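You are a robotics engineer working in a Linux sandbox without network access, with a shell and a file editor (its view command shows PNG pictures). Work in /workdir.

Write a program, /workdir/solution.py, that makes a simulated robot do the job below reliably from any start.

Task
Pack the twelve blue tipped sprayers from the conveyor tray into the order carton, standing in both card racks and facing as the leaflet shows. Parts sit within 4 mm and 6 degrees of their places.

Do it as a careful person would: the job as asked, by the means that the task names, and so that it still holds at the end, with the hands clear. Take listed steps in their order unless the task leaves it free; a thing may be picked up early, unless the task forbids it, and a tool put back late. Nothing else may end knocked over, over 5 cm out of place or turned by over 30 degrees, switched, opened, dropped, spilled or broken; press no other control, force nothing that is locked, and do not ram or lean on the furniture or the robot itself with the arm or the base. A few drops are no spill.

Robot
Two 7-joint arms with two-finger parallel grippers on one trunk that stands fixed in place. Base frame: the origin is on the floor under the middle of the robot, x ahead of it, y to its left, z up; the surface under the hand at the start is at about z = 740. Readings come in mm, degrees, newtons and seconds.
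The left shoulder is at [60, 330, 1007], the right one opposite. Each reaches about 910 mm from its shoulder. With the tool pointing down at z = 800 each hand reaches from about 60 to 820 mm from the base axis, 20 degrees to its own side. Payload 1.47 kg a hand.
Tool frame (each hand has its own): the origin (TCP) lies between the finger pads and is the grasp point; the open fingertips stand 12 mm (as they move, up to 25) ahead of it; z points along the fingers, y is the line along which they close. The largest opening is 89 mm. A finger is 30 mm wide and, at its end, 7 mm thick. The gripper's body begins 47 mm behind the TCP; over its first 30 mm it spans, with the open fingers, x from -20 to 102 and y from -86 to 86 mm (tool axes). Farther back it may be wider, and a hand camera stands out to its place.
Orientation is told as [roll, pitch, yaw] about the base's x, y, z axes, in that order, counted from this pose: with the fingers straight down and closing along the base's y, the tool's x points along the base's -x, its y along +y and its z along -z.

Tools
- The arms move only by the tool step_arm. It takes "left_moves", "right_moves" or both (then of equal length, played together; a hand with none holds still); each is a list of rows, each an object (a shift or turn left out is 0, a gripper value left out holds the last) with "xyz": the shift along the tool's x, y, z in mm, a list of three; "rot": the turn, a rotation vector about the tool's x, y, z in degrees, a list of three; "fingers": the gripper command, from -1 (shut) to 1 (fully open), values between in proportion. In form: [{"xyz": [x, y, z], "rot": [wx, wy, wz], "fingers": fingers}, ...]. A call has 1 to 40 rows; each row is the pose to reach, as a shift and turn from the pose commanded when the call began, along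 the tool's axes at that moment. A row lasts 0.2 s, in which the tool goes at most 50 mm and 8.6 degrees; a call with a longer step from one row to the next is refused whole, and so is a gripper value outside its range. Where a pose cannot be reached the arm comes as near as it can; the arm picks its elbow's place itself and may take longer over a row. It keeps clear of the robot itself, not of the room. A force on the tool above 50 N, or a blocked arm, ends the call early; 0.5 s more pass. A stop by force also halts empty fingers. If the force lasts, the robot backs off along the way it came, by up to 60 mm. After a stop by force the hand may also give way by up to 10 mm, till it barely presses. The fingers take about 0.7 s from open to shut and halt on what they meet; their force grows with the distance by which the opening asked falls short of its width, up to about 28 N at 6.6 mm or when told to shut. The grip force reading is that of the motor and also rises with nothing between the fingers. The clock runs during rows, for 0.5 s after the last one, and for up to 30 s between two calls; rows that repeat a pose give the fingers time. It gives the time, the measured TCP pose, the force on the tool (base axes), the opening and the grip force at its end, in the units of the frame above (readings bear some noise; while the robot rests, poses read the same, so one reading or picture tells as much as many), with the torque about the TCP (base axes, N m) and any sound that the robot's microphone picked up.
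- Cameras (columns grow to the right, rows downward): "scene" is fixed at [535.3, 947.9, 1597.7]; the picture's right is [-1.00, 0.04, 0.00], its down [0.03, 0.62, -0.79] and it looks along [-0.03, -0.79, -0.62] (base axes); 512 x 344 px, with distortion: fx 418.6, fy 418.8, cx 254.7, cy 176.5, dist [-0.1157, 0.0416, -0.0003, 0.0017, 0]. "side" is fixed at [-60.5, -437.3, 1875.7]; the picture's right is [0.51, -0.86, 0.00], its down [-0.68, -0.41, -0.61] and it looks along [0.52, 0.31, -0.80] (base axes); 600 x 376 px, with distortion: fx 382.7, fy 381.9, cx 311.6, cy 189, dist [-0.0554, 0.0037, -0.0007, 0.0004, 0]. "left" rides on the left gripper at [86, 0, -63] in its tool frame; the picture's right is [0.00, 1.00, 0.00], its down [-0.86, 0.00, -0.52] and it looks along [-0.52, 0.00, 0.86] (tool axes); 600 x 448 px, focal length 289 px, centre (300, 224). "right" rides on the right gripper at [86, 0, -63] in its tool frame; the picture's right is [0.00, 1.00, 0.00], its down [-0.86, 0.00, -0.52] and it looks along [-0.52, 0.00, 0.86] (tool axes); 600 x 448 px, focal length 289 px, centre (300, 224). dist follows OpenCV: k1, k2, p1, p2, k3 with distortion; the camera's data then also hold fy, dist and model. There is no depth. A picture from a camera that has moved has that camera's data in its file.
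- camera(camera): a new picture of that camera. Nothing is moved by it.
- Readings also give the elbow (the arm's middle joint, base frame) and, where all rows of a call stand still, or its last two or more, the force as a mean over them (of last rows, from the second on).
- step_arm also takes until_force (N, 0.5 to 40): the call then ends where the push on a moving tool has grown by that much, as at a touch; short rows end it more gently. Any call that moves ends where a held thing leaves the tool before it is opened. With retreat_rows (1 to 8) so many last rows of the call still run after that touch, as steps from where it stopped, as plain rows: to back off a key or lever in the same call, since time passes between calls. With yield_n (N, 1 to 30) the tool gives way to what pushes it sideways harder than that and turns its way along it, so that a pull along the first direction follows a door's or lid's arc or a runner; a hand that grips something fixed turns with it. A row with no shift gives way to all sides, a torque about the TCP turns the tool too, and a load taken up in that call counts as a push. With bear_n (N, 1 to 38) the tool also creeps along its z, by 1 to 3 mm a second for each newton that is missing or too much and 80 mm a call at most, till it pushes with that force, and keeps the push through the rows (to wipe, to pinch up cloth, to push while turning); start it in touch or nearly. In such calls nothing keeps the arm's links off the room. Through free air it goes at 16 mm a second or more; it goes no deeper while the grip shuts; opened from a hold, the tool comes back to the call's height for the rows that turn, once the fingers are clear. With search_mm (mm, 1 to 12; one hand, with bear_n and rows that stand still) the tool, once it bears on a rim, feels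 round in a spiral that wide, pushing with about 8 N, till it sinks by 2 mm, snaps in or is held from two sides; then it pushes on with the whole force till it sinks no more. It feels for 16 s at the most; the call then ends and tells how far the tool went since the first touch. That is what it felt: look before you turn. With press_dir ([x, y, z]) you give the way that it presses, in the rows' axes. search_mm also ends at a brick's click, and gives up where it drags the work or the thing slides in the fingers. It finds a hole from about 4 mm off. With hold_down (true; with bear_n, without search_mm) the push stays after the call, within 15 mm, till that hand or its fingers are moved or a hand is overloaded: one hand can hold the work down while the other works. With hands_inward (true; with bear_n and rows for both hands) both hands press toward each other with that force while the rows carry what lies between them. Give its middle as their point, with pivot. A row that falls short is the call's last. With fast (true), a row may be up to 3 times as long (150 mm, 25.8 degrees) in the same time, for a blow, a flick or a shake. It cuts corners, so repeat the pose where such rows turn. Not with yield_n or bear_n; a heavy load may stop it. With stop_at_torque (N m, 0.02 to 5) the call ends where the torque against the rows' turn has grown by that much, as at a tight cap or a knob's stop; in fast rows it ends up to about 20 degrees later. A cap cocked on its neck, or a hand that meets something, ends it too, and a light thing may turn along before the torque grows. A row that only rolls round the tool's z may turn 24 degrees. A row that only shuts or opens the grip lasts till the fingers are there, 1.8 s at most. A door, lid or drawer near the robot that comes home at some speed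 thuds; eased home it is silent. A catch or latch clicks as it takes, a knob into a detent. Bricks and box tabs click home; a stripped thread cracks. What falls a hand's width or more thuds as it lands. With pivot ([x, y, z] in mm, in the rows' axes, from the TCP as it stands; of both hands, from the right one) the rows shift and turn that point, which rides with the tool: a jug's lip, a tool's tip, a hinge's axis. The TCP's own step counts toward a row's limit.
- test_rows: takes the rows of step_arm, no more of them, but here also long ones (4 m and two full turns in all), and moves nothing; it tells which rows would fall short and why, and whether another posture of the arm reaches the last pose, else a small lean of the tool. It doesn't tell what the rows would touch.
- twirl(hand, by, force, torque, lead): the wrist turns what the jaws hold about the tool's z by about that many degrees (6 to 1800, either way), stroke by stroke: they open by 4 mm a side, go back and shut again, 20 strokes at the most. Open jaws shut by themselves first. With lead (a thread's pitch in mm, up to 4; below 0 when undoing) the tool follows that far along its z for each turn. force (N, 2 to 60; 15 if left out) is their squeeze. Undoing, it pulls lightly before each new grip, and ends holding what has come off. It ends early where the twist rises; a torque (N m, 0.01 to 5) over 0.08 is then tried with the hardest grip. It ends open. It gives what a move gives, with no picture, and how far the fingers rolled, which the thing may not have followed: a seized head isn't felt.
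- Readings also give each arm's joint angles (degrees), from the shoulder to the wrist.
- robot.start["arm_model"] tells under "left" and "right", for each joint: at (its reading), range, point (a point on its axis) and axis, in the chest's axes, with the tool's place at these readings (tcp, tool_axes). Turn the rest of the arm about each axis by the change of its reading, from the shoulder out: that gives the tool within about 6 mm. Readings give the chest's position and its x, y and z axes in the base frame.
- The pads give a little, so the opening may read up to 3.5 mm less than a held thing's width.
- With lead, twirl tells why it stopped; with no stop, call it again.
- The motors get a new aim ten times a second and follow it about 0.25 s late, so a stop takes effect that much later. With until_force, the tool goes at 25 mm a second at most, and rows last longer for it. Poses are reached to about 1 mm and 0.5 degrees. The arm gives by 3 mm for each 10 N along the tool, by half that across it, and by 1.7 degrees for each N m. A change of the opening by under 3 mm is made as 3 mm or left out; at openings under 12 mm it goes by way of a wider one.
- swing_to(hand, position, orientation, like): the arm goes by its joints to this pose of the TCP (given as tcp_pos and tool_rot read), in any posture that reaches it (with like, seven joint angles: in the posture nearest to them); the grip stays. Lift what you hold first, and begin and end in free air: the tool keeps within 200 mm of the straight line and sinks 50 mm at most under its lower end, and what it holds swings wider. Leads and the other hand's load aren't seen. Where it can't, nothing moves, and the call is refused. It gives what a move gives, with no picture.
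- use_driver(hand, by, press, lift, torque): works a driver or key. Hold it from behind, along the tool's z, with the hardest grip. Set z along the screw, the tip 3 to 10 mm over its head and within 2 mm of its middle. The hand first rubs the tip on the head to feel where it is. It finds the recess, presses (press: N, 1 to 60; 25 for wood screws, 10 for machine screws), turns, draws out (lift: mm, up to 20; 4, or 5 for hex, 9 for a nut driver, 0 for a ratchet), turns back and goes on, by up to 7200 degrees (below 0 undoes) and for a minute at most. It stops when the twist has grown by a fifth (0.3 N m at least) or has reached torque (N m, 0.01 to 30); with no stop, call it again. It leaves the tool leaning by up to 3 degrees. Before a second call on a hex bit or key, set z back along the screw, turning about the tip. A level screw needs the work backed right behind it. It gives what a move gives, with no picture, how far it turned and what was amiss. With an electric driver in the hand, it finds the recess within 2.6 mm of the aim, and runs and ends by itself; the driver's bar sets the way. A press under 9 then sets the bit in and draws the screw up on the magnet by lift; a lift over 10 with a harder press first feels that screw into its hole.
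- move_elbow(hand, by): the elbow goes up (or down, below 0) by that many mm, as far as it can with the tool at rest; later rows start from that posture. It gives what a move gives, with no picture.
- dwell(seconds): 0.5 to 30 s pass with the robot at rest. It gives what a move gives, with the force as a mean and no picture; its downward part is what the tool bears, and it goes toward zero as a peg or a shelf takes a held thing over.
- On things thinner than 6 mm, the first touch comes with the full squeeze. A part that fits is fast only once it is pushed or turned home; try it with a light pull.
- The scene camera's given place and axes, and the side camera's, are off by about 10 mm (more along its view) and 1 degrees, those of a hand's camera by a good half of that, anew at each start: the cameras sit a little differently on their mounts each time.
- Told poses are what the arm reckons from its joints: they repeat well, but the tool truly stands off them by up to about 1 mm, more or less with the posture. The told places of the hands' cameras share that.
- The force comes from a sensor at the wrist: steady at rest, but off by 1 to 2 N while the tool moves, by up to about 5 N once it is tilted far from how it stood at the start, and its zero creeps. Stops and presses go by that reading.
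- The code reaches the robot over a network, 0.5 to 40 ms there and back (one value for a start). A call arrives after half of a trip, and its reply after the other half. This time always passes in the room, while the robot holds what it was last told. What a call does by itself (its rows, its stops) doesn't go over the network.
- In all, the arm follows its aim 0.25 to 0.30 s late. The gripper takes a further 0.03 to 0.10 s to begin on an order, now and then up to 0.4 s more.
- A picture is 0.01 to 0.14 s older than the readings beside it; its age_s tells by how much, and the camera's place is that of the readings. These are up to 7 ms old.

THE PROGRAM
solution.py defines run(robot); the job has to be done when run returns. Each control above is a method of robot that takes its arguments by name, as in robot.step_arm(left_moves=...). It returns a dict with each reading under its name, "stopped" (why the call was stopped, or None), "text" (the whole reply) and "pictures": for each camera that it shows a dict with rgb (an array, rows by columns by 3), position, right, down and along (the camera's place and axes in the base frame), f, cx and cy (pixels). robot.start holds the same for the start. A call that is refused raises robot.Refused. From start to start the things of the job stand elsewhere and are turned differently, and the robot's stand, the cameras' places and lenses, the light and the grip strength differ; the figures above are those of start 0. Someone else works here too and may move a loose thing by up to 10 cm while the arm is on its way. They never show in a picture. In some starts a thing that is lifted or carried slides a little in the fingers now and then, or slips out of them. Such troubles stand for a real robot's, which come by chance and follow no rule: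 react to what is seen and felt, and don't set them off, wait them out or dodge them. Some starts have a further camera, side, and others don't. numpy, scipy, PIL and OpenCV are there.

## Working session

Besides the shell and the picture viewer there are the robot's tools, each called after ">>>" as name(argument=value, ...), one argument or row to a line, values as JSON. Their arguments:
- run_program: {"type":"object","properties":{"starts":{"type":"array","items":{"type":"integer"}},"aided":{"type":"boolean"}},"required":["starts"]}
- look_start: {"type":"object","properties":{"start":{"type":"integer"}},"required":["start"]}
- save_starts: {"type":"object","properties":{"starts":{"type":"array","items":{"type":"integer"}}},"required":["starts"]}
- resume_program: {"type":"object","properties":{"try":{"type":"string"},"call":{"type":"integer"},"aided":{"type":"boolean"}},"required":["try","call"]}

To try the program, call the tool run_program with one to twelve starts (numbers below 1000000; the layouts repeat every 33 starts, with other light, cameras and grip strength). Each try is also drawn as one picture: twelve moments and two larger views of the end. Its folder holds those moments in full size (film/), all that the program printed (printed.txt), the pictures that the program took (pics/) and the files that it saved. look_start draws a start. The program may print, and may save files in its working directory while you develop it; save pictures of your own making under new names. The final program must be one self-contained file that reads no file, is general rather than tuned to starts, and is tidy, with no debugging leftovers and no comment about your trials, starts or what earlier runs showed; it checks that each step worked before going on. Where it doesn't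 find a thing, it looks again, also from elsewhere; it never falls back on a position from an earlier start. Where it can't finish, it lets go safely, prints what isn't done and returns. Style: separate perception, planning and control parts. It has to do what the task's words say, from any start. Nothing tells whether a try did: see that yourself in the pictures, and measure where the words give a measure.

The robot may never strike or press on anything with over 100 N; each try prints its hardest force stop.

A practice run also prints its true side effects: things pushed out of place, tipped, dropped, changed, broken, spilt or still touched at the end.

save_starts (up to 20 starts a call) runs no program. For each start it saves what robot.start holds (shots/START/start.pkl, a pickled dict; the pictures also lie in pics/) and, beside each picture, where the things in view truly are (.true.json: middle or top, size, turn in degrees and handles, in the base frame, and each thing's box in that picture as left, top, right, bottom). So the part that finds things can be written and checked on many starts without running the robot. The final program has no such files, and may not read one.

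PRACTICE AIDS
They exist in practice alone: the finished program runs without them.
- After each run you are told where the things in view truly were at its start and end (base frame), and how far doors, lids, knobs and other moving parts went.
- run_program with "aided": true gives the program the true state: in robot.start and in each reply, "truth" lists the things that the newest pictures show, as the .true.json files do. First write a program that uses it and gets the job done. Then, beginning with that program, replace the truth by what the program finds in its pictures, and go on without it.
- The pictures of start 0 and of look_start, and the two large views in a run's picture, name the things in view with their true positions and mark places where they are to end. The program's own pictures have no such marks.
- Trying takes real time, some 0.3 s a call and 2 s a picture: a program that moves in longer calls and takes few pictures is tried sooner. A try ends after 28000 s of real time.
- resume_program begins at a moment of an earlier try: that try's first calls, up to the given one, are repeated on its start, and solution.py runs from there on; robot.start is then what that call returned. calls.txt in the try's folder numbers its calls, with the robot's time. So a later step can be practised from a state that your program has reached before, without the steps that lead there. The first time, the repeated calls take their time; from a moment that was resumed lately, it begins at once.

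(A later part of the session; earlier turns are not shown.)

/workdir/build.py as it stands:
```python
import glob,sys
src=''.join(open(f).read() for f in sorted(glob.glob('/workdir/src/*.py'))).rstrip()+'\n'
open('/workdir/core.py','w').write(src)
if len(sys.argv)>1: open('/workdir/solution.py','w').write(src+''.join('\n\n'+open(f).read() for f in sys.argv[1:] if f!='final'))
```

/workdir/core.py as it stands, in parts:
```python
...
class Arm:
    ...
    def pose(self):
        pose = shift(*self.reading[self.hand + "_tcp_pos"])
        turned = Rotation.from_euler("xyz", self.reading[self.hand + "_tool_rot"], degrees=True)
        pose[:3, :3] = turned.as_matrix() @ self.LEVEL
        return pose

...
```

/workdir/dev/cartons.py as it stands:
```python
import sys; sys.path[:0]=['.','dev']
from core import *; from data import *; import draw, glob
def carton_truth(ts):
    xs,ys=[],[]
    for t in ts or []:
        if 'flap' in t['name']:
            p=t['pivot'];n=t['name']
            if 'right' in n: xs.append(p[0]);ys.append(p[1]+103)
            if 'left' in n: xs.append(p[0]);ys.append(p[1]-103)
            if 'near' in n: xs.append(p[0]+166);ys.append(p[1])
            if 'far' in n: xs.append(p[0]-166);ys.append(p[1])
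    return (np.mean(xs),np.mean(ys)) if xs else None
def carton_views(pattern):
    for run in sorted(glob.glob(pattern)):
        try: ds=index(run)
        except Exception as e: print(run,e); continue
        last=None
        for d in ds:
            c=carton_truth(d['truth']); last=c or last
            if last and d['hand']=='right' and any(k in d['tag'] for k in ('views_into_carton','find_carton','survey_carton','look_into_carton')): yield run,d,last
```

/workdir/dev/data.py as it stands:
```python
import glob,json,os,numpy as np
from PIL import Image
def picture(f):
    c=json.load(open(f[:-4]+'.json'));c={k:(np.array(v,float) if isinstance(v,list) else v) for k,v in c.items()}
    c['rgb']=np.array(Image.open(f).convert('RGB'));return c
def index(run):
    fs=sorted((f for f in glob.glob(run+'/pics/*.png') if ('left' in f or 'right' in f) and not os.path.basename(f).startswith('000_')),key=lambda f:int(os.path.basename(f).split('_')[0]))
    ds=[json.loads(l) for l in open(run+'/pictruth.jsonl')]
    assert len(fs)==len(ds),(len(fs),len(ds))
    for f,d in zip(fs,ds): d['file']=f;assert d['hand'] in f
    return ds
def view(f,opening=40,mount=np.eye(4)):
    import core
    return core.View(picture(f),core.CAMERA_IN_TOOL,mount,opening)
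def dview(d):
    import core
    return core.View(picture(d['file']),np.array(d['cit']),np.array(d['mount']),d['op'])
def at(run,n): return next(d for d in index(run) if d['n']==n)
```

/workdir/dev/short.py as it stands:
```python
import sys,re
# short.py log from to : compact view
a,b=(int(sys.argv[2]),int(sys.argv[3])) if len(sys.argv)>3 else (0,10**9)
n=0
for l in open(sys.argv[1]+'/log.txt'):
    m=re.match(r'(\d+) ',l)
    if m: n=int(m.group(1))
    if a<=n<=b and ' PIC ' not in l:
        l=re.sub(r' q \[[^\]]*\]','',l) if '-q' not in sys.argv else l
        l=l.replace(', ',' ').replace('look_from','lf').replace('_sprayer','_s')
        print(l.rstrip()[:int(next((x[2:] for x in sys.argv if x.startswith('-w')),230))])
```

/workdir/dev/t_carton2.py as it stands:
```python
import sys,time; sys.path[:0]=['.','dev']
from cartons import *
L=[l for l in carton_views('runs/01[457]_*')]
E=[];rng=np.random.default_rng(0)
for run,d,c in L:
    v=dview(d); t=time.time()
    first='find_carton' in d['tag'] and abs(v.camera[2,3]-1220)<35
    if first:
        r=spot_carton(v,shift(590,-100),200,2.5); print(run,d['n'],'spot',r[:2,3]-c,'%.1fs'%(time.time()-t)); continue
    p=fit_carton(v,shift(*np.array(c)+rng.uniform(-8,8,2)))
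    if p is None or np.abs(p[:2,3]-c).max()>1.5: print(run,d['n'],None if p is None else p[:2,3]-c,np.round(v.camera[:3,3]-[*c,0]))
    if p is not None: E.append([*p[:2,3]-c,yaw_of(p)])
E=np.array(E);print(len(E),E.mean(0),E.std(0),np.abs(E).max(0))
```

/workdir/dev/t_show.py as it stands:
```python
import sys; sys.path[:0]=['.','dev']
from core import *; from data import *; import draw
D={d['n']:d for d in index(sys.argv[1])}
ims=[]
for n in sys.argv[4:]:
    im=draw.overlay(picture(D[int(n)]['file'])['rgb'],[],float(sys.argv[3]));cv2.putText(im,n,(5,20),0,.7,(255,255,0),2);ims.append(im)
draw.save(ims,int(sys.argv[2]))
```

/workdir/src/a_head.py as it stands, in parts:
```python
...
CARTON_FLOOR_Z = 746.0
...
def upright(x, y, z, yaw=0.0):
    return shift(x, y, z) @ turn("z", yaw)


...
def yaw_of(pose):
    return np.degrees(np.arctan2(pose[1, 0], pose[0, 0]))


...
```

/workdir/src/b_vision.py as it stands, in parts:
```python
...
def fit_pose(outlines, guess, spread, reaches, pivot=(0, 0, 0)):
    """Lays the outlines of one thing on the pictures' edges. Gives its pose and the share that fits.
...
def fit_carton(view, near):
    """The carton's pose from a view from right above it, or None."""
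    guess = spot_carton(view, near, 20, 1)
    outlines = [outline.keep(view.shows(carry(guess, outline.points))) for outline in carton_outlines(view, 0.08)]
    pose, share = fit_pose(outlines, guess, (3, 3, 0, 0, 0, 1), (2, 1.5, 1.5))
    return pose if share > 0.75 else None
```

View /tmp/m.png

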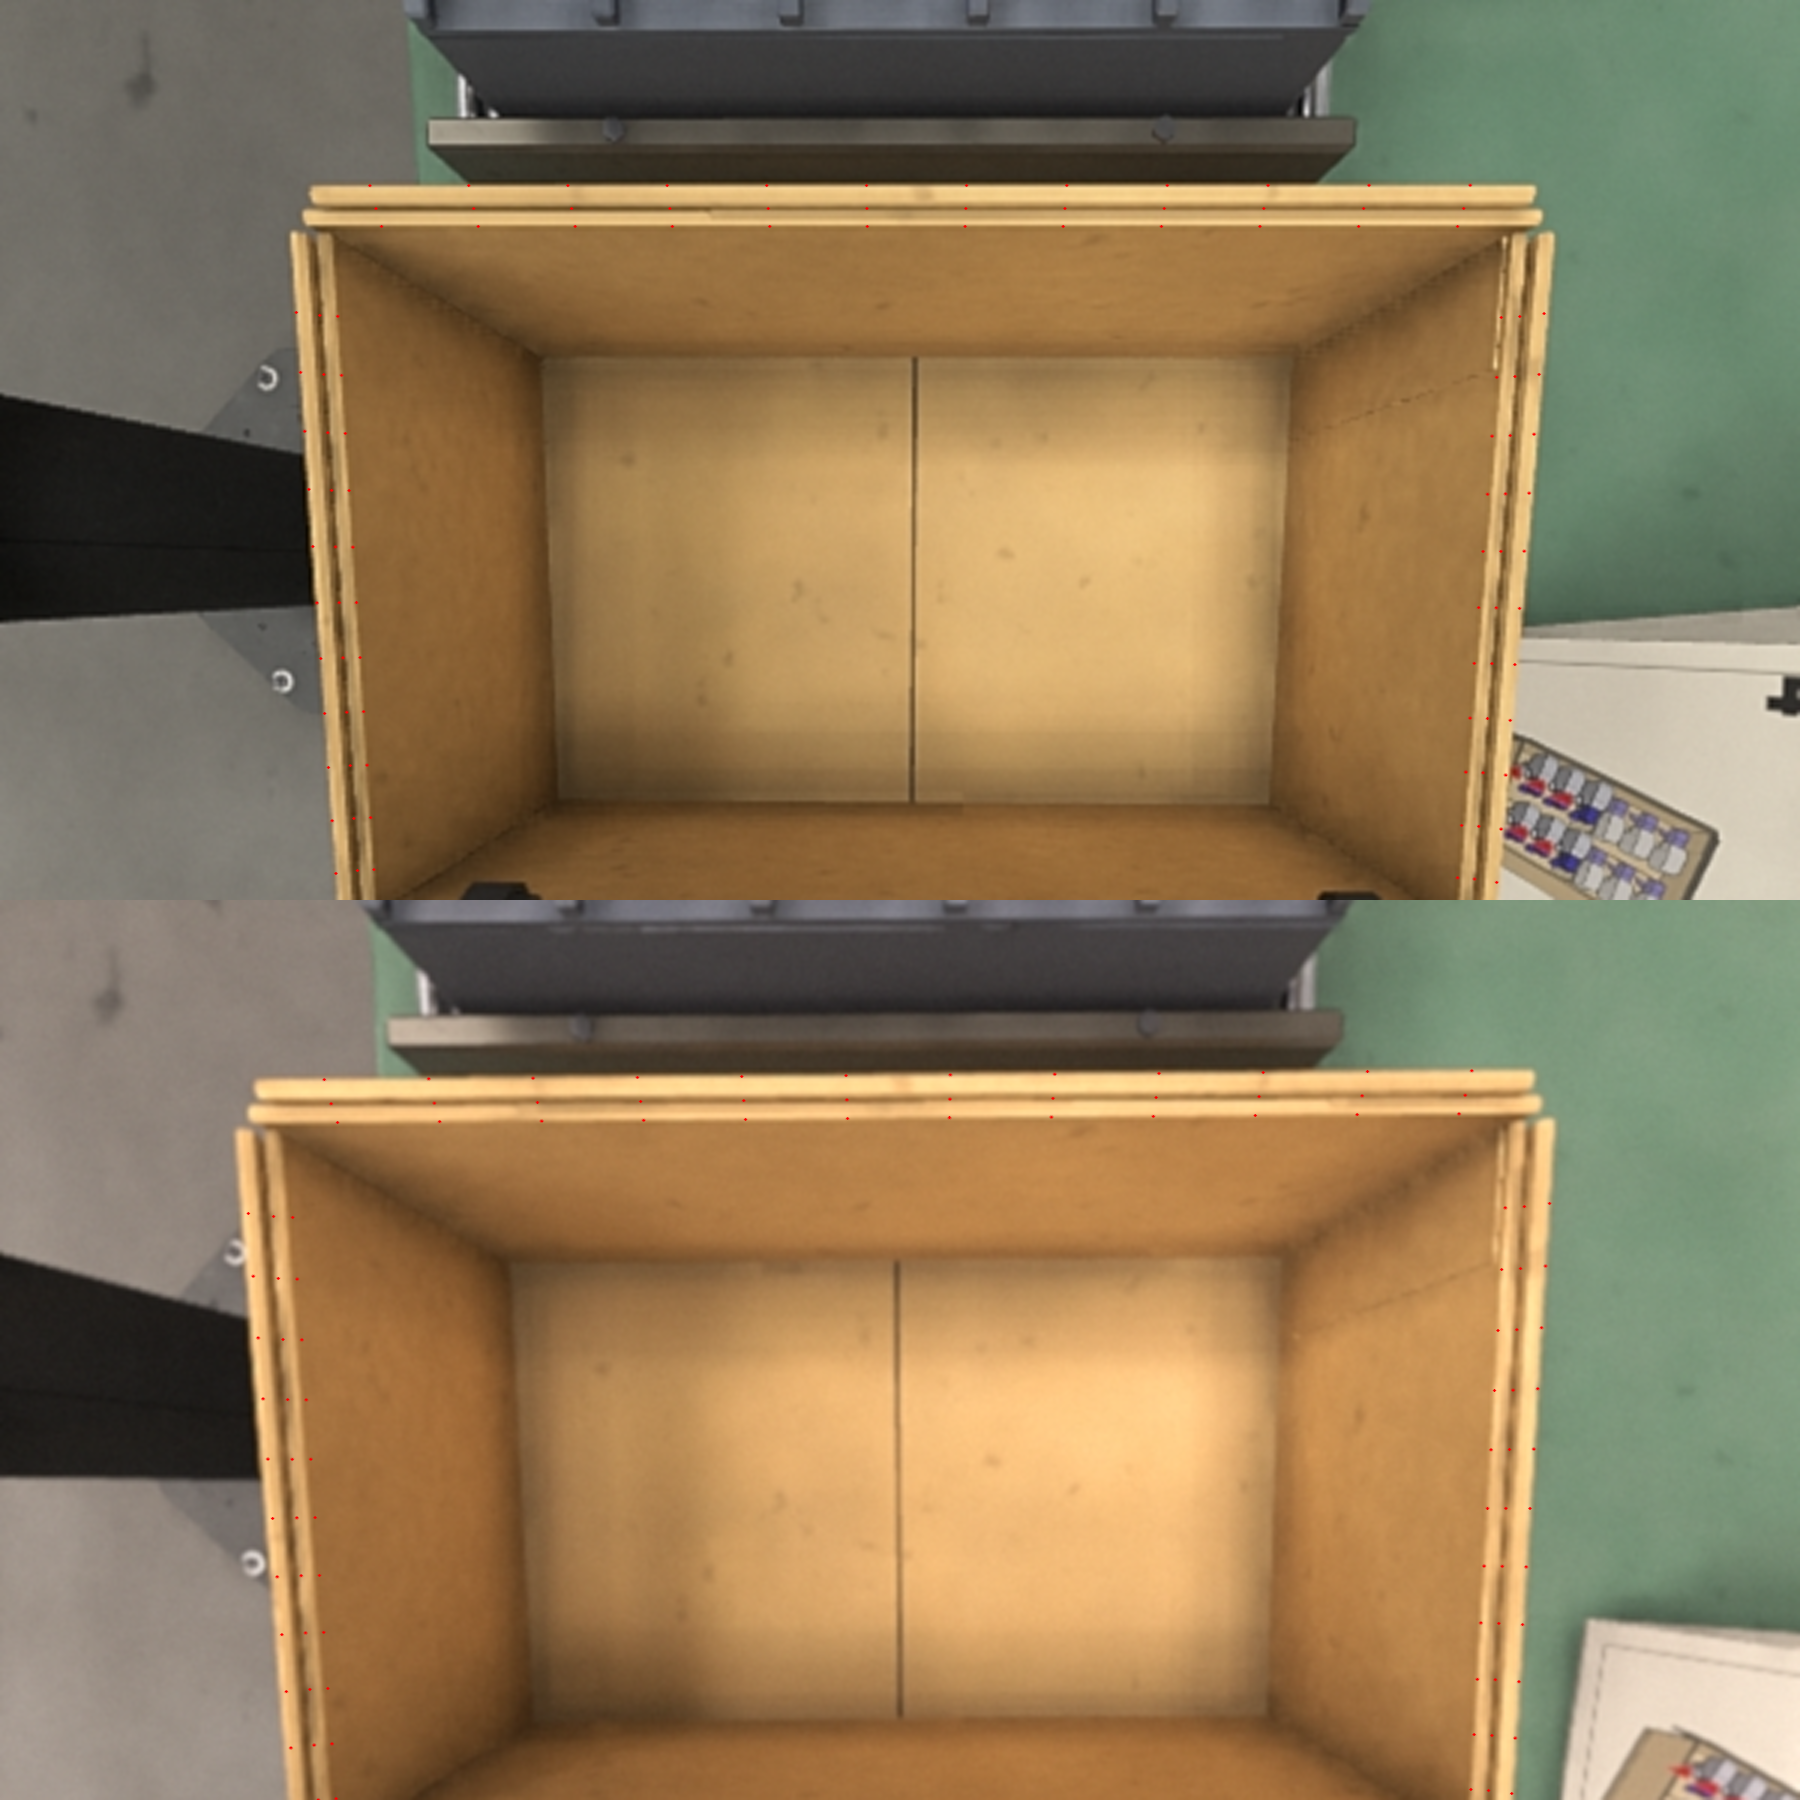

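```bash
cd /workdir && python - <<'E'
p='src/b_vision.py'; s=open(p).read()
s=s.replace('''    pose, share = fit_pose(outlines, guess, (3, 3, 0, 0, 0, 1), (2, 1.5, 1.5))
    return pose if share > 0.75 else None
''','''    pose, share = fit_pose(outlines, guess, (3, 3, 2, 0, 0, 1), (2.5, 2, 1.5, 1.5))
    return upright(*pose[:2, 3], CARTON_FLOOR_Z, yaw_of(pose)) if share > 0.7 else None
''')
open(p,'w').write(s)
E
python build.py && python dev/t_carton2.py | grep -v spot; python dev/short.py runs/017_start0 60 170 -w170 | grep -v aim-err | head -90
```

```text
runs/017_start17 54 [ 1.90011857 -1.09291732] [ -50.  -20. 1187.]
runs/017_start9 22 [ 0.90397029 -1.57567928] [   3.   -4. 1127.]
runs/017_start9 26 [ 0.75020892 -1.5924688 ] [   6.   -4. 1128.]
runs/017_start9 30 [ 1.10240022 -1.59040922] [   4.   -5. 1128.]
runs/017_start9 56 [ 1.27651251 -1.67816429] [   5.  -60. 1173.]
runs/017_start9 69 [ 1.16706418 -1.72007337] [   4.  -59. 1173.]
runs/017_start9 95 [ 1.01158499 -1.551936  ] [   5.  -59. 1173.]
109 [ 0.42297783 -0.19477581 -0.0888852 ] [0.5517302  0.65893083 0.10377605] [1.90011857 1.72007337 0.30716462]
60 t89 r touch<feel<take_rack 12 [635.2 -613.2 857.8] [0.0 -0.1 -133.8] F [0.0 -0.4 0.0] op 40.0
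    > find_racks 0.1s [635.3 -612.7 814.0 | -0.0 0.0 -43.8] err [ 0.3 -0.7 -0. ] yaw 0.2 tilt 0.0/0
62 t90 r set_fingers<seize<take_rack 1 [635.2 -613.2 857.8] [0.0 -0.1 -133.9] F [0.1 -0.4 0.0] op 4.0
63 t92 r move<lower_rack<pack_rack 5 [635.5 -613.7 897.5] [0.0 -0.1 -133.8] F [0.1 -0.5 0.1] op 4.0
64 t94 r move<rise<lower_rack 8 [635.5 -613.4 1028.3] [0.0 -0.1 -133.8] F [-0.1 0.0 -0.9] op 4.0
65 t98 r move<lower_rack<pack_rack 16 [635.7 -196.4 1029.1] [0.0 -0.3 -90.5] F [0.4 -2.2 -0.1] op 4.0
    > fit_held_rack 0.1s None
67 t99 r move<lower_rack<pack_rack 3 [635.6 -195.0 1021.2] [0.1 -0.2 -90.0] F [0.0 -1.2 2.5] op 4.0
68 t101 r touch<feel<lower_rack 11 [635.0 -195.4 1000.7] [0.0 0.3 -89.9] F [0.2 -0.4 -0.8] op 4.0 stopped in row 9 (right hand): TOUCH; ~ the tool got
69 t103 r touch<feel<lower_rack 5 [636.2 -195.6 999.0] [0.2 0.1 -89.9] F [-0.1 -0.5 -0.2] op 4.0 stopped in row 4 (right hand): TOUCH; ~ the tool got
70 t104 r touch<feel<lower_rack 5 [636.1 -196.1 998.2] [0.2 0.0 -90.0] F [0.4 -1.0 -0.3] op 4.0 stopped in row 4 (right hand): TOUCH; ~ the tool got
71 t105 r move<lower_rack<pack_rack 3 [636.3 -195.5 1028.1] [0.2 0.2 -89.9] F [0.2 0.0 -0.9] op 4.0
    > fit_held_rack 0.1s None
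73 t106 r move<lower_rack<pack_rack 3 [636.0 -195.6 1020.4] [0.2 -0.2 -89.9] F [0.0 -0.3 -1.1] op 4.0
74 t109 r touch<feel<lower_rack 11 [636.2 -195.9 997.6] [0.2 -0.4 -90.0] F [0.3 -0.6 -0.3] op 4.0 stopped in row 10 (right hand): TOUCH; ~ the tool got
75 t110 r touch<feel<lower_rack 4 [636.3 -196.0 997.4] [0.2 -0.5 -90.0] F [0.3 -0.6 0.0] op 4.0 stopped in row 3 (right hand): TOUCH; ~ the tool got
76 t112 r move<lower_rack<pack_rack 4 [638.2 -195.7 1028.0] [0.2 -0.2 -89.9] F [0.0 -0.1 -0.7] op 4.0
    > fit_held_rack 0.1s None
78 t113 r move<lower_rack<pack_rack 3 [638.4 -195.6 1019.6] [0.2 -0.2 -89.9] F [0.0 -0.4 -0.9] op 4.0
79 t115 r touch<feel<lower_rack 11 [638.6 -196.4 997.3] [0.2 -0.4 -90.0] F [0.0 -1.0 -0.1] op 4.0 stopped in row 10 (right hand): TOUCH; ~ the tool got
80 t116 r touch<feel<lower_rack 4 [638.9 -196.6 997.1] [0.2 -0.5 -90.0] F [0.2 -0.9 0.0] op 4.0 stopped in row 3 (right hand): TOUCH; ~ the tool got
81 t118 r move<lower_rack<pack_rack 4 [633.4 -195.7 1027.8] [0.2 -0.2 -89.9] F [0.0 -0.1 -0.9] op 4.0
    > fit_held_rack 0.1s None
83 t119 r move<lower_rack<pack_rack 3 [633.7 -195.7 1020.4] [0.2 -0.2 -89.9] F [-0.1 0.0 -0.8] op 4.0
84 t122 r touch<feel<lower_rack 11 [633.3 -196.5 997.1] [0.2 -0.4 -90.0] F [0.1 -0.7 -0.4] op 4.0 stopped in row 10 (right hand): TOUCH; ~ the tool got
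85 t123 r touch<feel<lower_rack 4 [633.4 -196.5 996.6] [0.2 -0.6 -90.0] F [0.0 -0.7 -0.4] op 4.0 stopped in row 4 (right hand): TOUCH; ~ the tool got
TROUBLE Trouble a rack does not go into the carton ['lower_rack' 'pack_rack' '<lambda>' '<genexpr>']
86 t124 r move<lift<after_rack_trouble 5 [632.8 -195.9 1028.1] [0.2 -0.5 -90.0] F [0.0 -0.4 -0.9] op 4.0
87 t130 r move<put_back<after_rack_trouble 23 [637.2 -613.4 940.1] [0.5 -0.4 -133.8] F [0.1 -0.4 -1.1] op 4.0
88 t131 r move<put_back<after_rack_trouble 3 [635.9 -613.9 939.6] [0.2 0.1 -133.8] F [-0.2 -0.2 -0.9] op 4.0
89 t135 r touch<feel<put_back 19 [635.7 -613.8 868.2] [0.2 0.1 -133.8] F [0.2 -0.3 -0.9] op 4.0 stopped in row 17 (right hand): TOUCH; ~ the tool got
90 t136 r touch<feel<put_back 7 [636.3 -613.3 867.3] [0.2 -0.2 -133.8] F [0.1 -0.2 -0.6] op 4.0 stopped in row 3 (right hand): TOUCH; ~ the tool got
91 t137 r set_fingers<put_back<after_rack_trouble 1 [636.1 -613.4 868.1] [0.2 -0.2 -133.8] F [0.1 -0.1 -0.2] op 12.0
92 t139 r move<back_off<put_back 7 [636.2 -613.6 908.0] [0.2 -0.2 -133.8] F [0.1 -0.1 -0.4] op 12.0
93 t141 r move<rise<after_rack_trouble 9 [636.2 -613.7 1040.1] [0.2 -0.2 -133.8] F [0.1 -0.3 -0.4] op 12.0
94 t143 r go_home<after_rack_trouble<<genexpr> 0 [439.5 -470.5 1100.2] [0.2 25.0 -89.7] F [-0.1 0.0 -0.6] op 12.0
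95 t145 r move<lf<views_into_carton 9 [634.1 -256.2 1081.3] [0.1 25.1 -89.8] F [-0.3 0.2 -0.9] op 12.0
    > fit_carton 0.0s [634.5 -149.6 746.0 | -0.0 0.0 -0.2][('right flap' [635.0 -252.0 890.0])]
    > find_racks 0.1s [634.5 -101.2 820.0 | 0.0 0.0 -0.2] err [-0.5 -0.2  0. ] yaw -0.2 tilt 0.0/0
97 t148 r move<lf<views_into_carton 8 [548.0 -205.9 1080.7] [0.0 25.1 -135.1] F [-0.2 0.2 0.0] op 12.0
    > fit_carton 0.0s [634.8 -149.8 746.0 | -0.0 0.0 -0.0][('right flap' [635.0 -252.0 890.0]) ('near flap' [469.0 -149.0 885.0])]
    > find_racks 0.1s [634.6 -101.3 820.0 | 0.0 -0.0 -0.2] err [-0.4 -0.3  0. ] yaw -0.2 tilt 0.0/0
99 t150 r move<lf<views_into_carton 8 [554.1 -149.9 1081.0] [0.3 25.0 -180.0] F [-0.4 0.1 -0.4] op 12.0
    > fit_carton 0.0s [629.7 -149.2 746.0 | 0.0 0.0 -0.1][('near flap' [469.0 -149.0 885.0]) ('right flap' [635.0 -252.0 890.0])]
    > find_racks 0.1s [634.4 -101.0 820.0 | 0.0 0.0 -0.1] err [-0.6 -0.  -0. ] yaw -0.1 tilt 0.0/0
101 t153 r move<lf<find_loose_racks 10 [565.1 -474.7 1096.2] [0.0 25.1 -119.9] F [-0.3 -0.1 -0.3] op 12.0
    > find_racks 0.1s
103 t155 r move<lf<find_loose_racks 6 [574.5 -324.1 1095.7] [0.0 25.1 -120.0] F [-0.1 0.1 -0.3] op 12.0
    > find_racks 0.1s
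105 t157 r move<lf<find_loose_racks 10 [534.2 -644.0 1095.9] [0.1 25.0 -119.9] F [-0.1 0.3 -0.1] op 12.0
    > find_racks 0.1s
107 t159 r move<lf<find_loose_racks 7 [454.3 -474.4 1096.2] [0.0 25.0 -119.9] F [-0.1 0.1 -0.2] op 12.0
    > find_racks 0.1s
TROUBLE Trouble no rack was found on the table ['pack_rack' '<lambda>' '<genexpr>']
109 t161 r go_home<after_rack_trouble<<genexpr> 0 [439.9 -470.6 1100.7] [0.0 25.0 -89.9] F [0.0 -0.4 -0.2] op 12.0
110 t163 r move<lf<views_into_carton 9 [629.5 -254.6 1081.0] [-0.2 25.1 -90.0] F [-0.2 0.0 -0.5] op 12.0
    > fit_carton 0.0s [634.7 -150.0 746.0 | -0.0 0.0 -0.2][('right flap' [635.0 -252.0 890.0])]
    > find_racks 0.1s [634.6 -101.5 820.0 | 0.0 -0.0 -0.2] err [-0.4 -0.5  0. ] yaw -0.2 tilt 0.0/0
112 t166 r move<lf<views_into_carton 8 [548.5 -206.6 1080.7] [-0.1 25.2 -135.1] F [-0.1 0.1 0.0] op 12.0
    > fit_carton 0.0s [634.8 -149.7 746.0 | -0.0 0.0 -0.0][('right flap' [635.0 -252.0 890.0]) ('near flap' [469.0 -149.0 885.0])]
    > find_racks 0.1s [634.4 -101.3 820.0 | 0.0 -0.0 -0.2] err [-0.6 -0.3  0. ] yaw -0.2 tilt 0.0/0
114 t168 r move<lf<views_into_carton 8 [553.3 -150.6 1081.6] [0.1 25.0 -180.0] F [-0.4 -0.1 -0.4] op 12.0
    > fit_carton 0.0s [628.8 -149.1 746.0 | 0.0 0.0 -0.1][('near flap' [469.0 -149.0 885.0]) ('right flap' [635.0 -252.0 890.0])]
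    > find_racks 0.1s [634.5 -100.9 820.0 | 0.0 0.0 -0.2] err [-0.5  0.1 -0. ] yaw -0.2 tilt 0.0/0
116 t171 r move<lf<find_loose_racks 10 [564.3 -474.2 1096.7] [0.0 24.8 -120.0] F [0.1 0.1 -0.2] op 12.0
    > find_racks 0.1s
118 t173 r move<lf<find_loose_racks 6 [574.1 -324.2 1096.3] [-0.1 24.8 -120.0] F [-0.1 -0.1 -0.5] op 12.0
    > find_racks 0.1s
120 t175 r move<lf<find_loose_racks 10 [534.6 -643.5 1095.7] [0.0 24.8 -120.0] F [0.0 -0.3 -0.4] op 12.0
    > find_racks 0.1s
122 t177 r move<lf<find_loose_racks 7 [454.6 -474.1 1095.6] [0.3 25.1 -119.9] F [0.2 0.0 -0.2] op 12.0
    > find_racks 0.1s
TROUBLE Trouble no rack was found on the table ['pack_rack' '<lambda>' '<genexpr>']
124 t179 r go_home<after_rack_trouble<<genexpr> 0 [440.2 -470.1 1099.4] [0.1 24.8 -90.1] F [0.2 0.1 -0.5] op 12.0
125 t181 r move<lf<views_into_carton 9 [628.6 -255.0 1081.0] [-0.1 24.9 -90.2] F [0.0 -0.2 -0.5] op 12.0
    > fit_carton 0.0s [634.6 -149.8 746.0 | -0.0 0.0 -0.2][('right flap' [635.0 -252.0 890.0])]
    > find_racks 0.1s [634.6 -101.1 820.0 | 0.0 -0.0 -0.2] err [-0.4 -0.1 -0. ] yaw -0.2 tilt 0.0/0
127 t183 r move<lf<views_into_carton 8 [548.2 -206.4 1080.5] [-0.2 25.1 -134.9] F [-0.1 0.0 -0.3] op 12.0
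    > fit_carton 0.0s [634.3 -149.7 746.0 | 0.0 0.0 -0.0][('right flap' [635.0 -252.0 890.0]) ('near flap' [469.0 -149.0 885.0])]
    > find_racks 0.1s [634.6 -101.4 820.0 | 0.0 -0.0 -0.2] err [-0.4 -0.4  0. ] yaw -0.2 tilt 0.0/0
129 t186 r move<lf<views_into_carton 8 [553.3 -150.0 1081.8] [-0.1 25.4 179.9] F [-0.4 0.0 0.0] op 12.0
    > fit_carton 0.0s [635.6 -149.4 746.0 | 0.0 0.0 -0.3][('near flap' [469.0 -149.0 885.0]) ('right flap' [635.0 -252.0 890.0])]
    > find_racks 0.1s [634.4 -101.1 820.0 | 0.0 0.0 -0.1] err [-0.6 -0.1 -0. ] yaw -0.1 tilt 0.0/0
131 t188 r move<lf<find_loose_racks 10 [564.4 -474.4 1096.6] [0.2 24.8 -119.9] F [-0.2 -0.1 -0.4] op 12.0
    > find_racks 0.1s
133 t190 r move<lf<find_loose_racks 6 [574.5 -323.9 1096.3] [-0.2 25.0 -119.9] F [-0.2 0.1 -0.4] op 12.0
    > find_racks 0.1s
135 t193 r move<lf<find_loose_racks 10 [533.9 -644.5 1096.3] [-0.1 25.0 -119.9] F [-0.1 0.0 -0.3] op 12.0
    > find_racks 0.1s
137 t195 r move<lf<find_loose_racks 7 [454.5 -474.1 1095.9] [0.0 25.0 -120.0] F [0.3 -0.1 -0.1] op 12.0
```

```bash
cd /workdir && python - <<'E'
import sys; sys.path[:0]=['.','dev']
from data import *
for d in index('runs/017_start0'):
    if 58<d['n']<108: print(d['n'],d['tag'][1:3],[{k:v for k,v in t.items() if k in('centre','yaw','tilt','up','size')} for t in d['truth'] if 'rack' in t['name']])
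E
python dev/t_show.py runs/017_start0 3 1.05 61 66 72 82 102 106; python dev/short.py runs/017_start0 30 58 -w170 | grep -v aim-err
```

```text
59 ['take_rack', 'pack_rack'] [{'centre': [635.0, -101.0, 815.0], 'size': [94.0, 316.0, 138.0], 'yaw': -90.0, 'tilt': 0}, {'centre': [635.0, -612.0, 809.0], 'size': [94.0, 316.0, 138.0], 'yaw': -134.0, 'tilt': 0}]
61 ['take_rack', 'pack_rack'] [{'centre': [635.0, -101.0, 815.0], 'size': [94.0, 316.0, 138.0], 'yaw': -90.0, 'tilt': 0}, {'centre': [635.0, -612.0, 809.0], 'size': [94.0, 316.0, 138.0], 'yaw': -134.0, 'tilt': 0}]
66 ['check_rack_grip', 'lower_rack'] [{'centre': [635.0, -101.0, 815.0], 'size': [94.0, 316.0, 138.0], 'yaw': -90.0, 'tilt': 0}, {'centre': [635.0, -248.0, 959.0], 'size': [94.0, 316.0, 138.0], 'yaw': -90.0, 'tilt': 48}]
72 ['check_rack_grip', 'lower_rack'] [{'centre': [635.0, -101.0, 815.0], 'size': [94.0, 316.0, 138.0], 'yaw': -90.0, 'tilt': 0}, {'centre': [636.0, -258.0, 971.0], 'size': [94.0, 316.0, 138.0], 'yaw': -90.0, 'tilt': 62}]
77 ['check_rack_grip', 'lower_rack'] [{'centre': [635.0, -101.0, 815.0], 'size': [94.0, 316.0, 138.0], 'yaw': -90.0, 'tilt': 0}, {'centre': [638.0, -259.0, 971.0], 'size': [94.0, 316.0, 138.0], 'yaw': -90.0, 'tilt': 63}]
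82 ['check_rack_grip', 'lower_rack'] [{'centre': [635.0, -101.0, 815.0], 'size': [94.0, 316.0, 138.0], 'yaw': -90.0, 'tilt': 0}, {'centre': [633.0, -259.0, 971.0], 'size': [94.0, 316.0, 138.0], 'yaw': -90.0, 'tilt': 63}]
96 ['look_from', 'views_into_carton'] [{'centre': [635.0, -101.0, 815.0], 'size': [94.0, 316.0, 138.0], 'yaw': -90.0, 'tilt': 0}, {'centre': [620.0, -630.0, 787.0], 'size': [94.0, 316.0, 138.0], 'yaw': 17.0, 'tilt': 90}]
98 ['look_from', 'views_into_carton'] [{'centre': [635.0, -101.0, 815.0], 'size': [94.0, 316.0, 138.0], 'yaw': -90.0, 'tilt': 0}, {'centre': [620.0, -630.0, 787.0], 'size': [94.0, 316.0, 138.0], 'yaw': 17.0, 'tilt': 90}]
100 ['look_from', 'views_into_carton'] [{'centre': [635.0, -101.0, 815.0], 'size': [94.0, 316.0, 138.0], 'yaw': -90.0, 'tilt': 0}, {'centre': [620.0, -630.0, 787.0], 'size': [94.0, 316.0, 138.0], 'yaw': 17.0, 'tilt': 90}]
102 ['look_from', 'find_loose_racks'] [{'centre': [635.0, -101.0, 815.0], 'size': [94.0, 316.0, 138.0], 'yaw': -90.0, 'tilt': 0}, {'centre': [620.0, -630.0, 787.0], 'size': [94.0, 316.0, 138.0], 'yaw': 17.0, 'tilt': 90}]
104 ['look_from', 'find_loose_racks'] [{'centre': [635.0, -101.0, 815.0], 'size': [94.0, 316.0, 138.0], 'yaw': -90.0, 'tilt': 0}, {'centre': [620.0, -630.0, 787.0], 'size': [94.0, 316.0, 138.0], 'yaw': 17.0, 'tilt': 90}]
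106 ['look_from', 'find_loose_racks'] [{'centre': [635.0, -101.0, 815.0], 'size': [94.0, 316.0, 138.0], 'yaw': -90.0, 'tilt': 0}, {'centre': [620.0, -630.0, 787.0], 'size': [94.0, 316.0, 138.0], 'yaw': 17.0, 'tilt': 90}]
    > find_racks 0.1s [625.4 -359.3 814.0 | -0.0 0.0 -6.2] err [-0.6 -0.3 -0. ] yaw -0.2 tilt 0.0/0
31 t42 r set_fingers<seize<take_rack 1 [625.2 -359.4 858.0] [0.0 -0.2 -96.3] F [-0.1 -0.1 -0.3] op 4.0
32 t44 r move<lower_rack<pack_rack 5 [625.5 -359.0 898.2] [0.0 -0.2 -96.3] F [-0.2 -0.2 -1.1] op 4.0
33 t46 r move<rise<lower_rack 8 [625.5 -359.4 1027.6] [-0.1 -0.2 -96.3] F [-0.1 -0.2 -0.7] op 4.0
34 t48 r move<lower_rack<pack_rack 8 [634.8 -182.8 1028.6] [-0.2 0.0 -90.0] F [0.1 0.0 -0.9] op 4.0
    > fit_held_rack 0.1s [634.2 -182.8 984.4 | -0.5 0.3 0.3] err [ 0.1  0.2 -0.6] yaw 0.3 tilt 0.6/0 vs expected [0.2 0.7 -0.4 | -0.5 0.1 0.2]
36 t49 r move<lower_rack<pack_rack 3 [634.8 -183.2 1020.3] [0.3 0.5 -90.0] F [0.3 -0.1 -0.5] op 4.0
37 t52 r touch<feel<lower_rack 11 [634.7 -183.7 994.8] [0.2 0.5 -90.0] F [0.1 -0.1 -0.9] op 4.0
38 t58 r touch<feel<lower_rack 25 [634.3 -182.7 880.8] [0.2 0.5 -90.1] F [0.1 -0.2 -0.7] op 4.0
39 t62 r touch<feel<lower_rack 18 [634.7 -103.3 880.3] [0.2 0.5 -90.1] F [0.0 -0.3 -0.8] op 4.0
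40 t63 r touch<feel<lower_rack 3 [634.7 -103.4 880.4] [0.2 0.5 -90.1] F [0.0 -0.4 -0.8] op 4.0
    > fit_held_rack 0.1s [634.7 -103.2 836.1 | 0.1 -0.2 0.3] err [-0.3 -0.2  0.1] yaw 0.3 tilt 0.2/1 vs expected [-0.0 -0.1 -0.1 | 0.2 -0.0 0.1]
42 t65 r touch<feel<lower_rack 7 [634.9 -102.2 871.7] [0.0 0.5 -90.3] F [-0.2 -0.2 -0.8] op 4.0
43 t67 r touch<lower_rack<pack_rack 7 [635.0 -102.6 864.2] [0.0 0.5 -90.3] F [-0.2 0.0 -0.1] op 4.0
44 t68 r set_fingers<release_rack<lower_rack 1 [635.1 -102.7 863.4] [0.0 0.5 -90.3] F [-0.4 -0.1 -0.3] op 24.0
45 t70 r move<back_off<release_rack 7 [634.7 -102.9 909.0] [0.0 0.5 -90.3] F [0.0 -0.2 -0.4] op 24.0
46 t71 r move<rise<release_rack 5 [635.1 -102.8 1040.0] [0.0 0.5 -90.2] F [0.0 -0.2 -0.2] op 24.0
47 t73 r move<lf<views_into_carton 6 [634.3 -256.0 1081.3] [0.2 24.9 -89.8] F [0.1 -0.2 -0.6] op 24.0
    > fit_carton 0.0s [634.7 -150.0 746.0 | -0.0 0.0 -0.2][('right flap' [635.0 -253.0 890.0])]
    > find_racks 0.1s [634.4 -101.5 820.0 | 0.0 0.0 -0.0] err [-0.6 -0.5  0. ] yaw -0.0 tilt 0.0/0
49 t75 r go_home<pack_rack<<lambda> 0 [440.6 -468.8 1100.0] [0.0 24.9 -90.1] F [0.1 0.1 -0.4] op 24.0
50 t78 r move<lf<find_loose_racks 6 [564.5 -474.8 1096.2] [-0.1 25.2 -120.0] F [-0.2 0.0 -0.4] op 24.0
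    > find_racks 0.1s
52 t80 r move<lf<find_loose_racks 6 [573.7 -324.2 1096.0] [0.0 24.9 -119.9] F [-0.2 -0.4 -0.2] op 24.0
    > find_racks 0.1s
54 t82 r move<lf<find_loose_racks 10 [534.2 -644.1 1096.5] [0.1 24.9 -119.9] F [-0.1 0.0 -0.1] op 24.0
    > find_racks 0.1s [635.1 -613.1 814.0 | 0.0 -0.0 -43.8] err [ 0.1 -1.1  0. ] yaw 0.2 tilt 0.0/0
56 t84 r move<take_rack<pack_rack 6 [635.1 -612.8 973.2] [0.0 -0.1 -133.8] F [-0.3 -0.4 -0.1] op 40.0
    > find_racks 0.1s [635.3 -613.0 814.0 | -0.0 -0.0 -43.8] err [ 0.3 -1.   0. ] yaw 0.2 tilt 0.0/0
58 t86 r move<take_rack<pack_rack 6 [634.7 -613.1 903.0] [0.0 -0.1 -133.8] F [0.0 -0.2 -0.1] op 40.0
```

View /tmp/m.png

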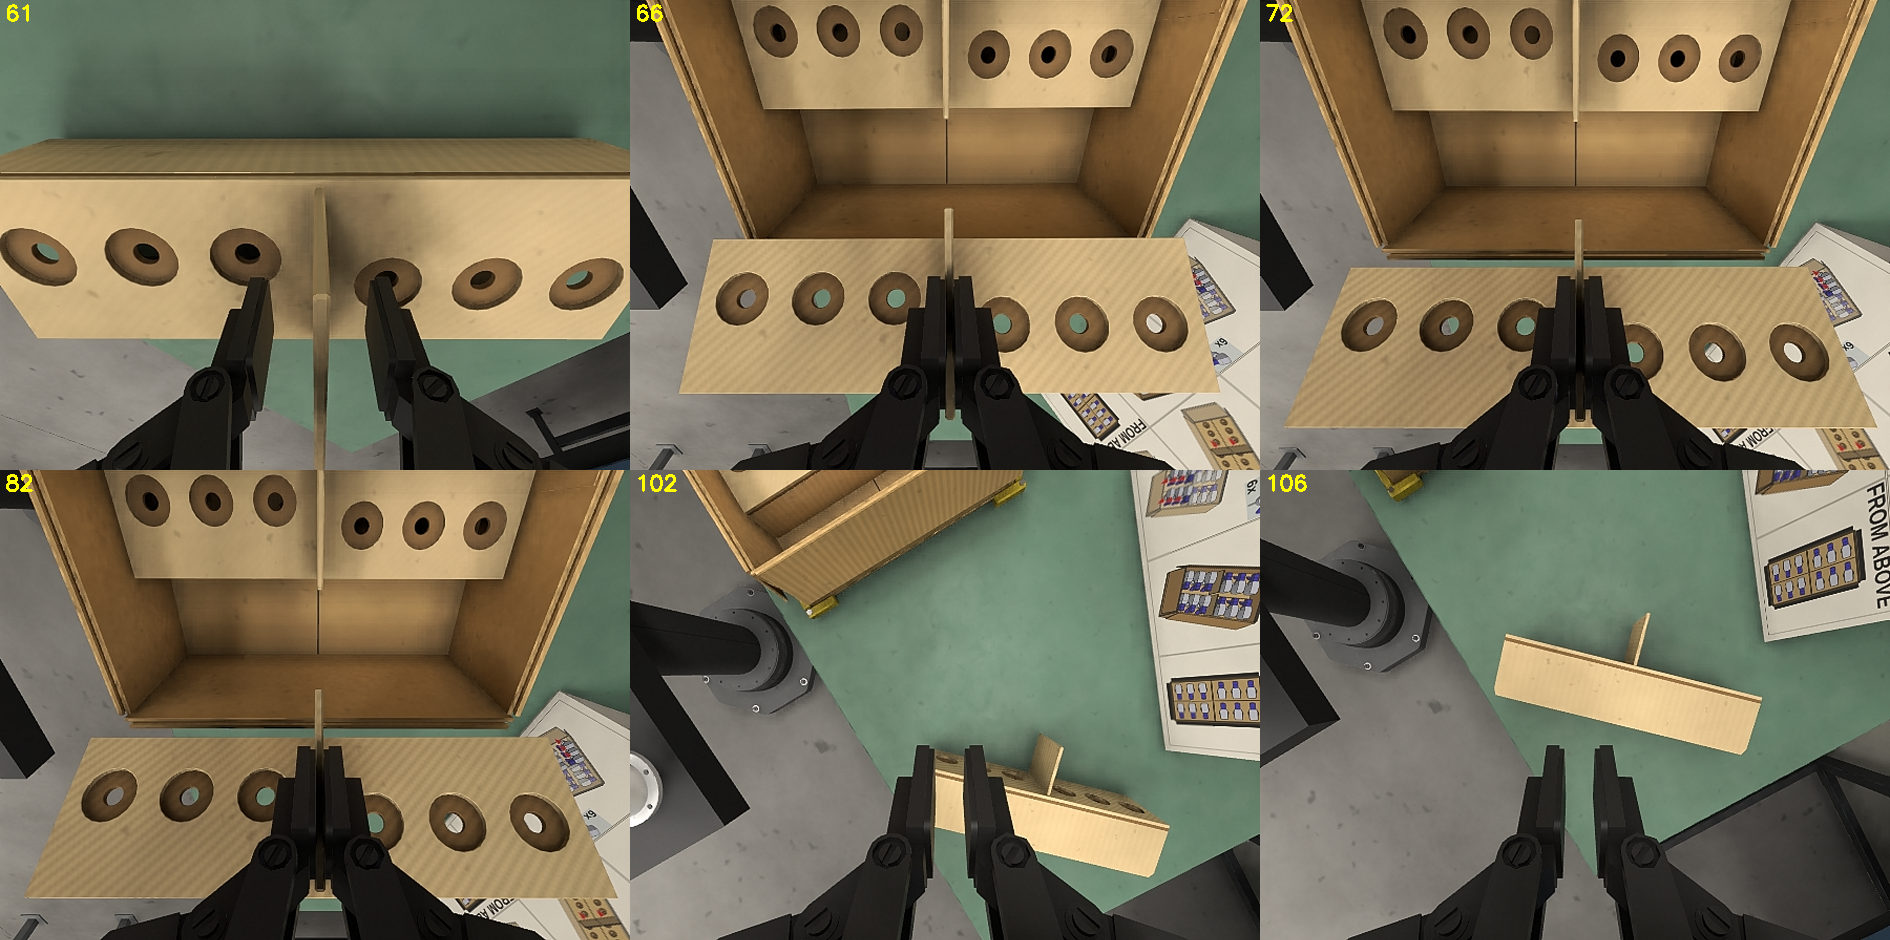

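```bash
cd /workdir && for r in runs/015_* runs/017_*; do echo $r; grep -h -A0 -E "fit_held_rack|TROUBLE|left the tool|thud" $r/log.txt | sed -E 's/.*fit_held_rack [0-9.]+s (None)?.*vs expected/  H/; s/ q \[[^]]*\]//' | cut -c1-210 | head -9 | awk '{printf "%s;", $0} END {print ""}' | cut -c1-900; done
```

```text
runs/015_start0
  H [0.1 0.0 -0.2 | -0.9 0.1 0.1];--;  H [0.0 -0.1 -0.0 | 0.1 -0.0 0.0];--;  H [0.1 0.7 -0.9 | -0.7 0.1 0.1];--;  H [-0.0 -0.0 -0.0 | 0.0 -0.0 0.0];
runs/015_start14
TROUBLE Trouble the right arm did not get where it should ['move', 'lower_rack', 'pack_racks'];
runs/015_start17
  H [0.0 1.4 0.2 | -0.7 0.1 -0.2];--;  H [-0.0 -0.0 -0.0 | 0.1 -0.0 0.0];--;  H [0.0 0.9 0.4 | -0.8 0.1 -0.2];--;  H [-0.0 -0.0 -0.0 | 0.0 -0.0 0.0];
runs/015_start3
  H [0.3 -0.9 0.2 | -0.9 0.1 0.2];--;  H [-0.0 -0.1 -0.1 | 0.3 -0.1 0.1];--;60 t91 r move<lower_rack<pack_racks 17 [583.3, -335.0, 1049.4] [-0.1, 0.2, 109.1] F [-0.1, 0.0, 0.4] op 0.0 heard: thud stopped in row 9 (right hand): the held thing left the tool; the commanded pose is now the;--;TROUBLE Dropped a rack slipped out of the fingers ['held_rack', 'lower_rack', 'pack_racks'];
runs/015_start7
  H [-0.7 -0.4 -0.1 | -0.5 0.1 -0.0];--;  H [-0.0 -0.0 -0.0 | 0.1 -0.0 0.0];--;  H [-0.8 0.4 0.6 | -0.4 0.0 -0.0];--;  H [-0.0 -0.0 -0.0 | 0.0 -0.0 0.0];
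runs/015_start9
31 t40 r move<rise<lower_rack 8 [684.8, -342.6, 1049.8] [-0.1, 0.1, -97.5] F [-0.1, 0.2, -0.1] op 0.0 heard: thud stopped in row 7 (right hand): the held thing left the tool; the commanded pose is now the measu;--;TROUBLE Dropped a rack slipped out of the fingers ['held_rack', 'lower_rack', 'pack_racks'];
runs/017_start0
  H [0.2 0.7 -0.4 | -0.5 0.1 0.2];--;  H [-0.0 -0.1 -0.1 | 0.2 -0.0 0.1];--;    > fit_held_rack 0.1s None;--;    > fit_held_rack 0.1s None;--;    > fit_held_rack 0.1s None;
runs/017_start1
  H [-0.2 1.7 -0.0 | -0.1 0.0 0.0];--;  H [-0.0 -0.0 -0.0 | 0.2 -0.0 0.0];--;  H [-0.2 1.5 0.2 | -0.1 0.0 -0.0];--;  H [-0.0 0.0 -0.0 | 0.1 -0.0 0.0];
runs/017_start10
  H [0.8 -1.9 0.2 | -0.5 -0.1 -0.1];--;  H [-0.0 0.0 -0.0 | -0.1 0.0 0.0];--;  H [0.8 -1.0 0.2 | -0.8 -0.1 -0.1];--;  H [-0.0 -0.0 -0.0 | 0.1 -0.0 -0.0];
runs/017_start14
  H [-0.0 -0.1 0.7 | -0.2 -0.0 -0.1];--;  H [-0.0 0.0 -0.0 | 0.1 -0.0 0.0];--;  H [-0.0 0.1 0.7 | -0.2 -0.0 -0.1];--;  H [-0.0 -0.0 -0.0 | 0.0 -0.0 0.0];
runs/017_start17
  H [-0.4 1.1 0.3 | -0.3 0.1 -0.1];--;  H [-0.1 -0.1 -0.1 | 0.2 -0.0 0.1];--;  H [-0.4 1.2 0.2 | -0.6 0.1 -0.1];--;  H [-0.0 -0.0 -0.0 | 0.0 -0.0 0.0];
runs/017_start18
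  H [-0.4 1.3 -0.2 | 0.3 0.1 0.0];--;  H [-0.0 -0.0 -0.0 | 0.2 -0.0 0.0];--;  H [-0.4 1.0 0.1 | 0.5 0.1 0.0];--;  H [-0.0 -0.0 -0.0 | 0.0 -0.0 -0.0];
runs/017_start19
TROUBLE Trouble a rack is no longer where it was ['take_rack', 'pack_rack', '<lambda>', '<genexpr>'];--;TROUBLE Trouble a rack is no longer where it was ['take_rack', 'pack_rack', '<lambda>', '<genexpr>'];--;  H [-0.5 1.6 0.5 | 0.3 0.1 -0.0];--;  H [-0.1 -0.0 -0.0 | 0.3 0.1 0.0];--;TROUBLE Trouble a rack does not go down to the carton's floor ['lower_rack', 'pack_rack', '<lambda>', '<genexpr>'];
runs/017_start2
  H [-0.9 0.5 0.3 | -0.9 0.0 -0.0];--;  H [0.0 -0.0 -0.0 | 0.1 -0.0 0.0];--;  H [-1.0 1.1 -0.0 | -0.9 0.0 -0.0];--;  H [0.0 0.0 0.0 | 0.0 -0.0 0.0];
runs/017_start3
  H [0.1 -0.7 0.2 | -0.6 0.1 -0.1];--;  H [-0.0 -0.1 -0.1 | 0.2 -0.0 0.1];--;  H [-0.2 1.2 0.1 | 0.6 -0.1 -0.1];--;  H [0.0 0.1 -0.0 | -0.3 0.1 0.1];--;TROUBLE Trouble the right arm did not get where it should ['move', 'look_from', 'views_into_carton', 'count_racks'];
runs/017_start5
  H [-0.5 0.2 0.1 | 0.3 0.1 0.0];--;  H [-0.0 -0.0 -0.0 | 0.2 -0.0 -0.0];--;  H [-0.5 -0.1 -0.4 | 0.2 0.0 0.0];--;  H [-0.0 0.0 0.0 | 0.0 0.0 0.0];
runs/017_start7
  H [-0.8 0.1 0.2 | -0.7 0.0 -0.2];--;  H [0.0 -0.1 -0.0 | 0.2 -0.0 0.0];--;  H [-0.8 -0.1 -0.2 | -0.5 0.0 -0.2];--;  H [0.1 0.0 -0.0 | 0.0 -0.3 -0.1];--;TROUBLE Trouble a rack does not go down to the carton's floor ['lower_rack', 'pack_rack', '<lambda>', '<genexpr>'];
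runs/017_start9
  H [-0.7 0.8 0.1 | -0.1 0.0 -0.2];--;  H [-0.0 -0.0 -0.0 | -0.0 -0.0 0.0];--;  H [-0.7 1.1 -0.0 | -0.4 0.1 -0.2];--;  H [-0.0 0.0 0.0 | -0.1 0.0 -0.0];
```

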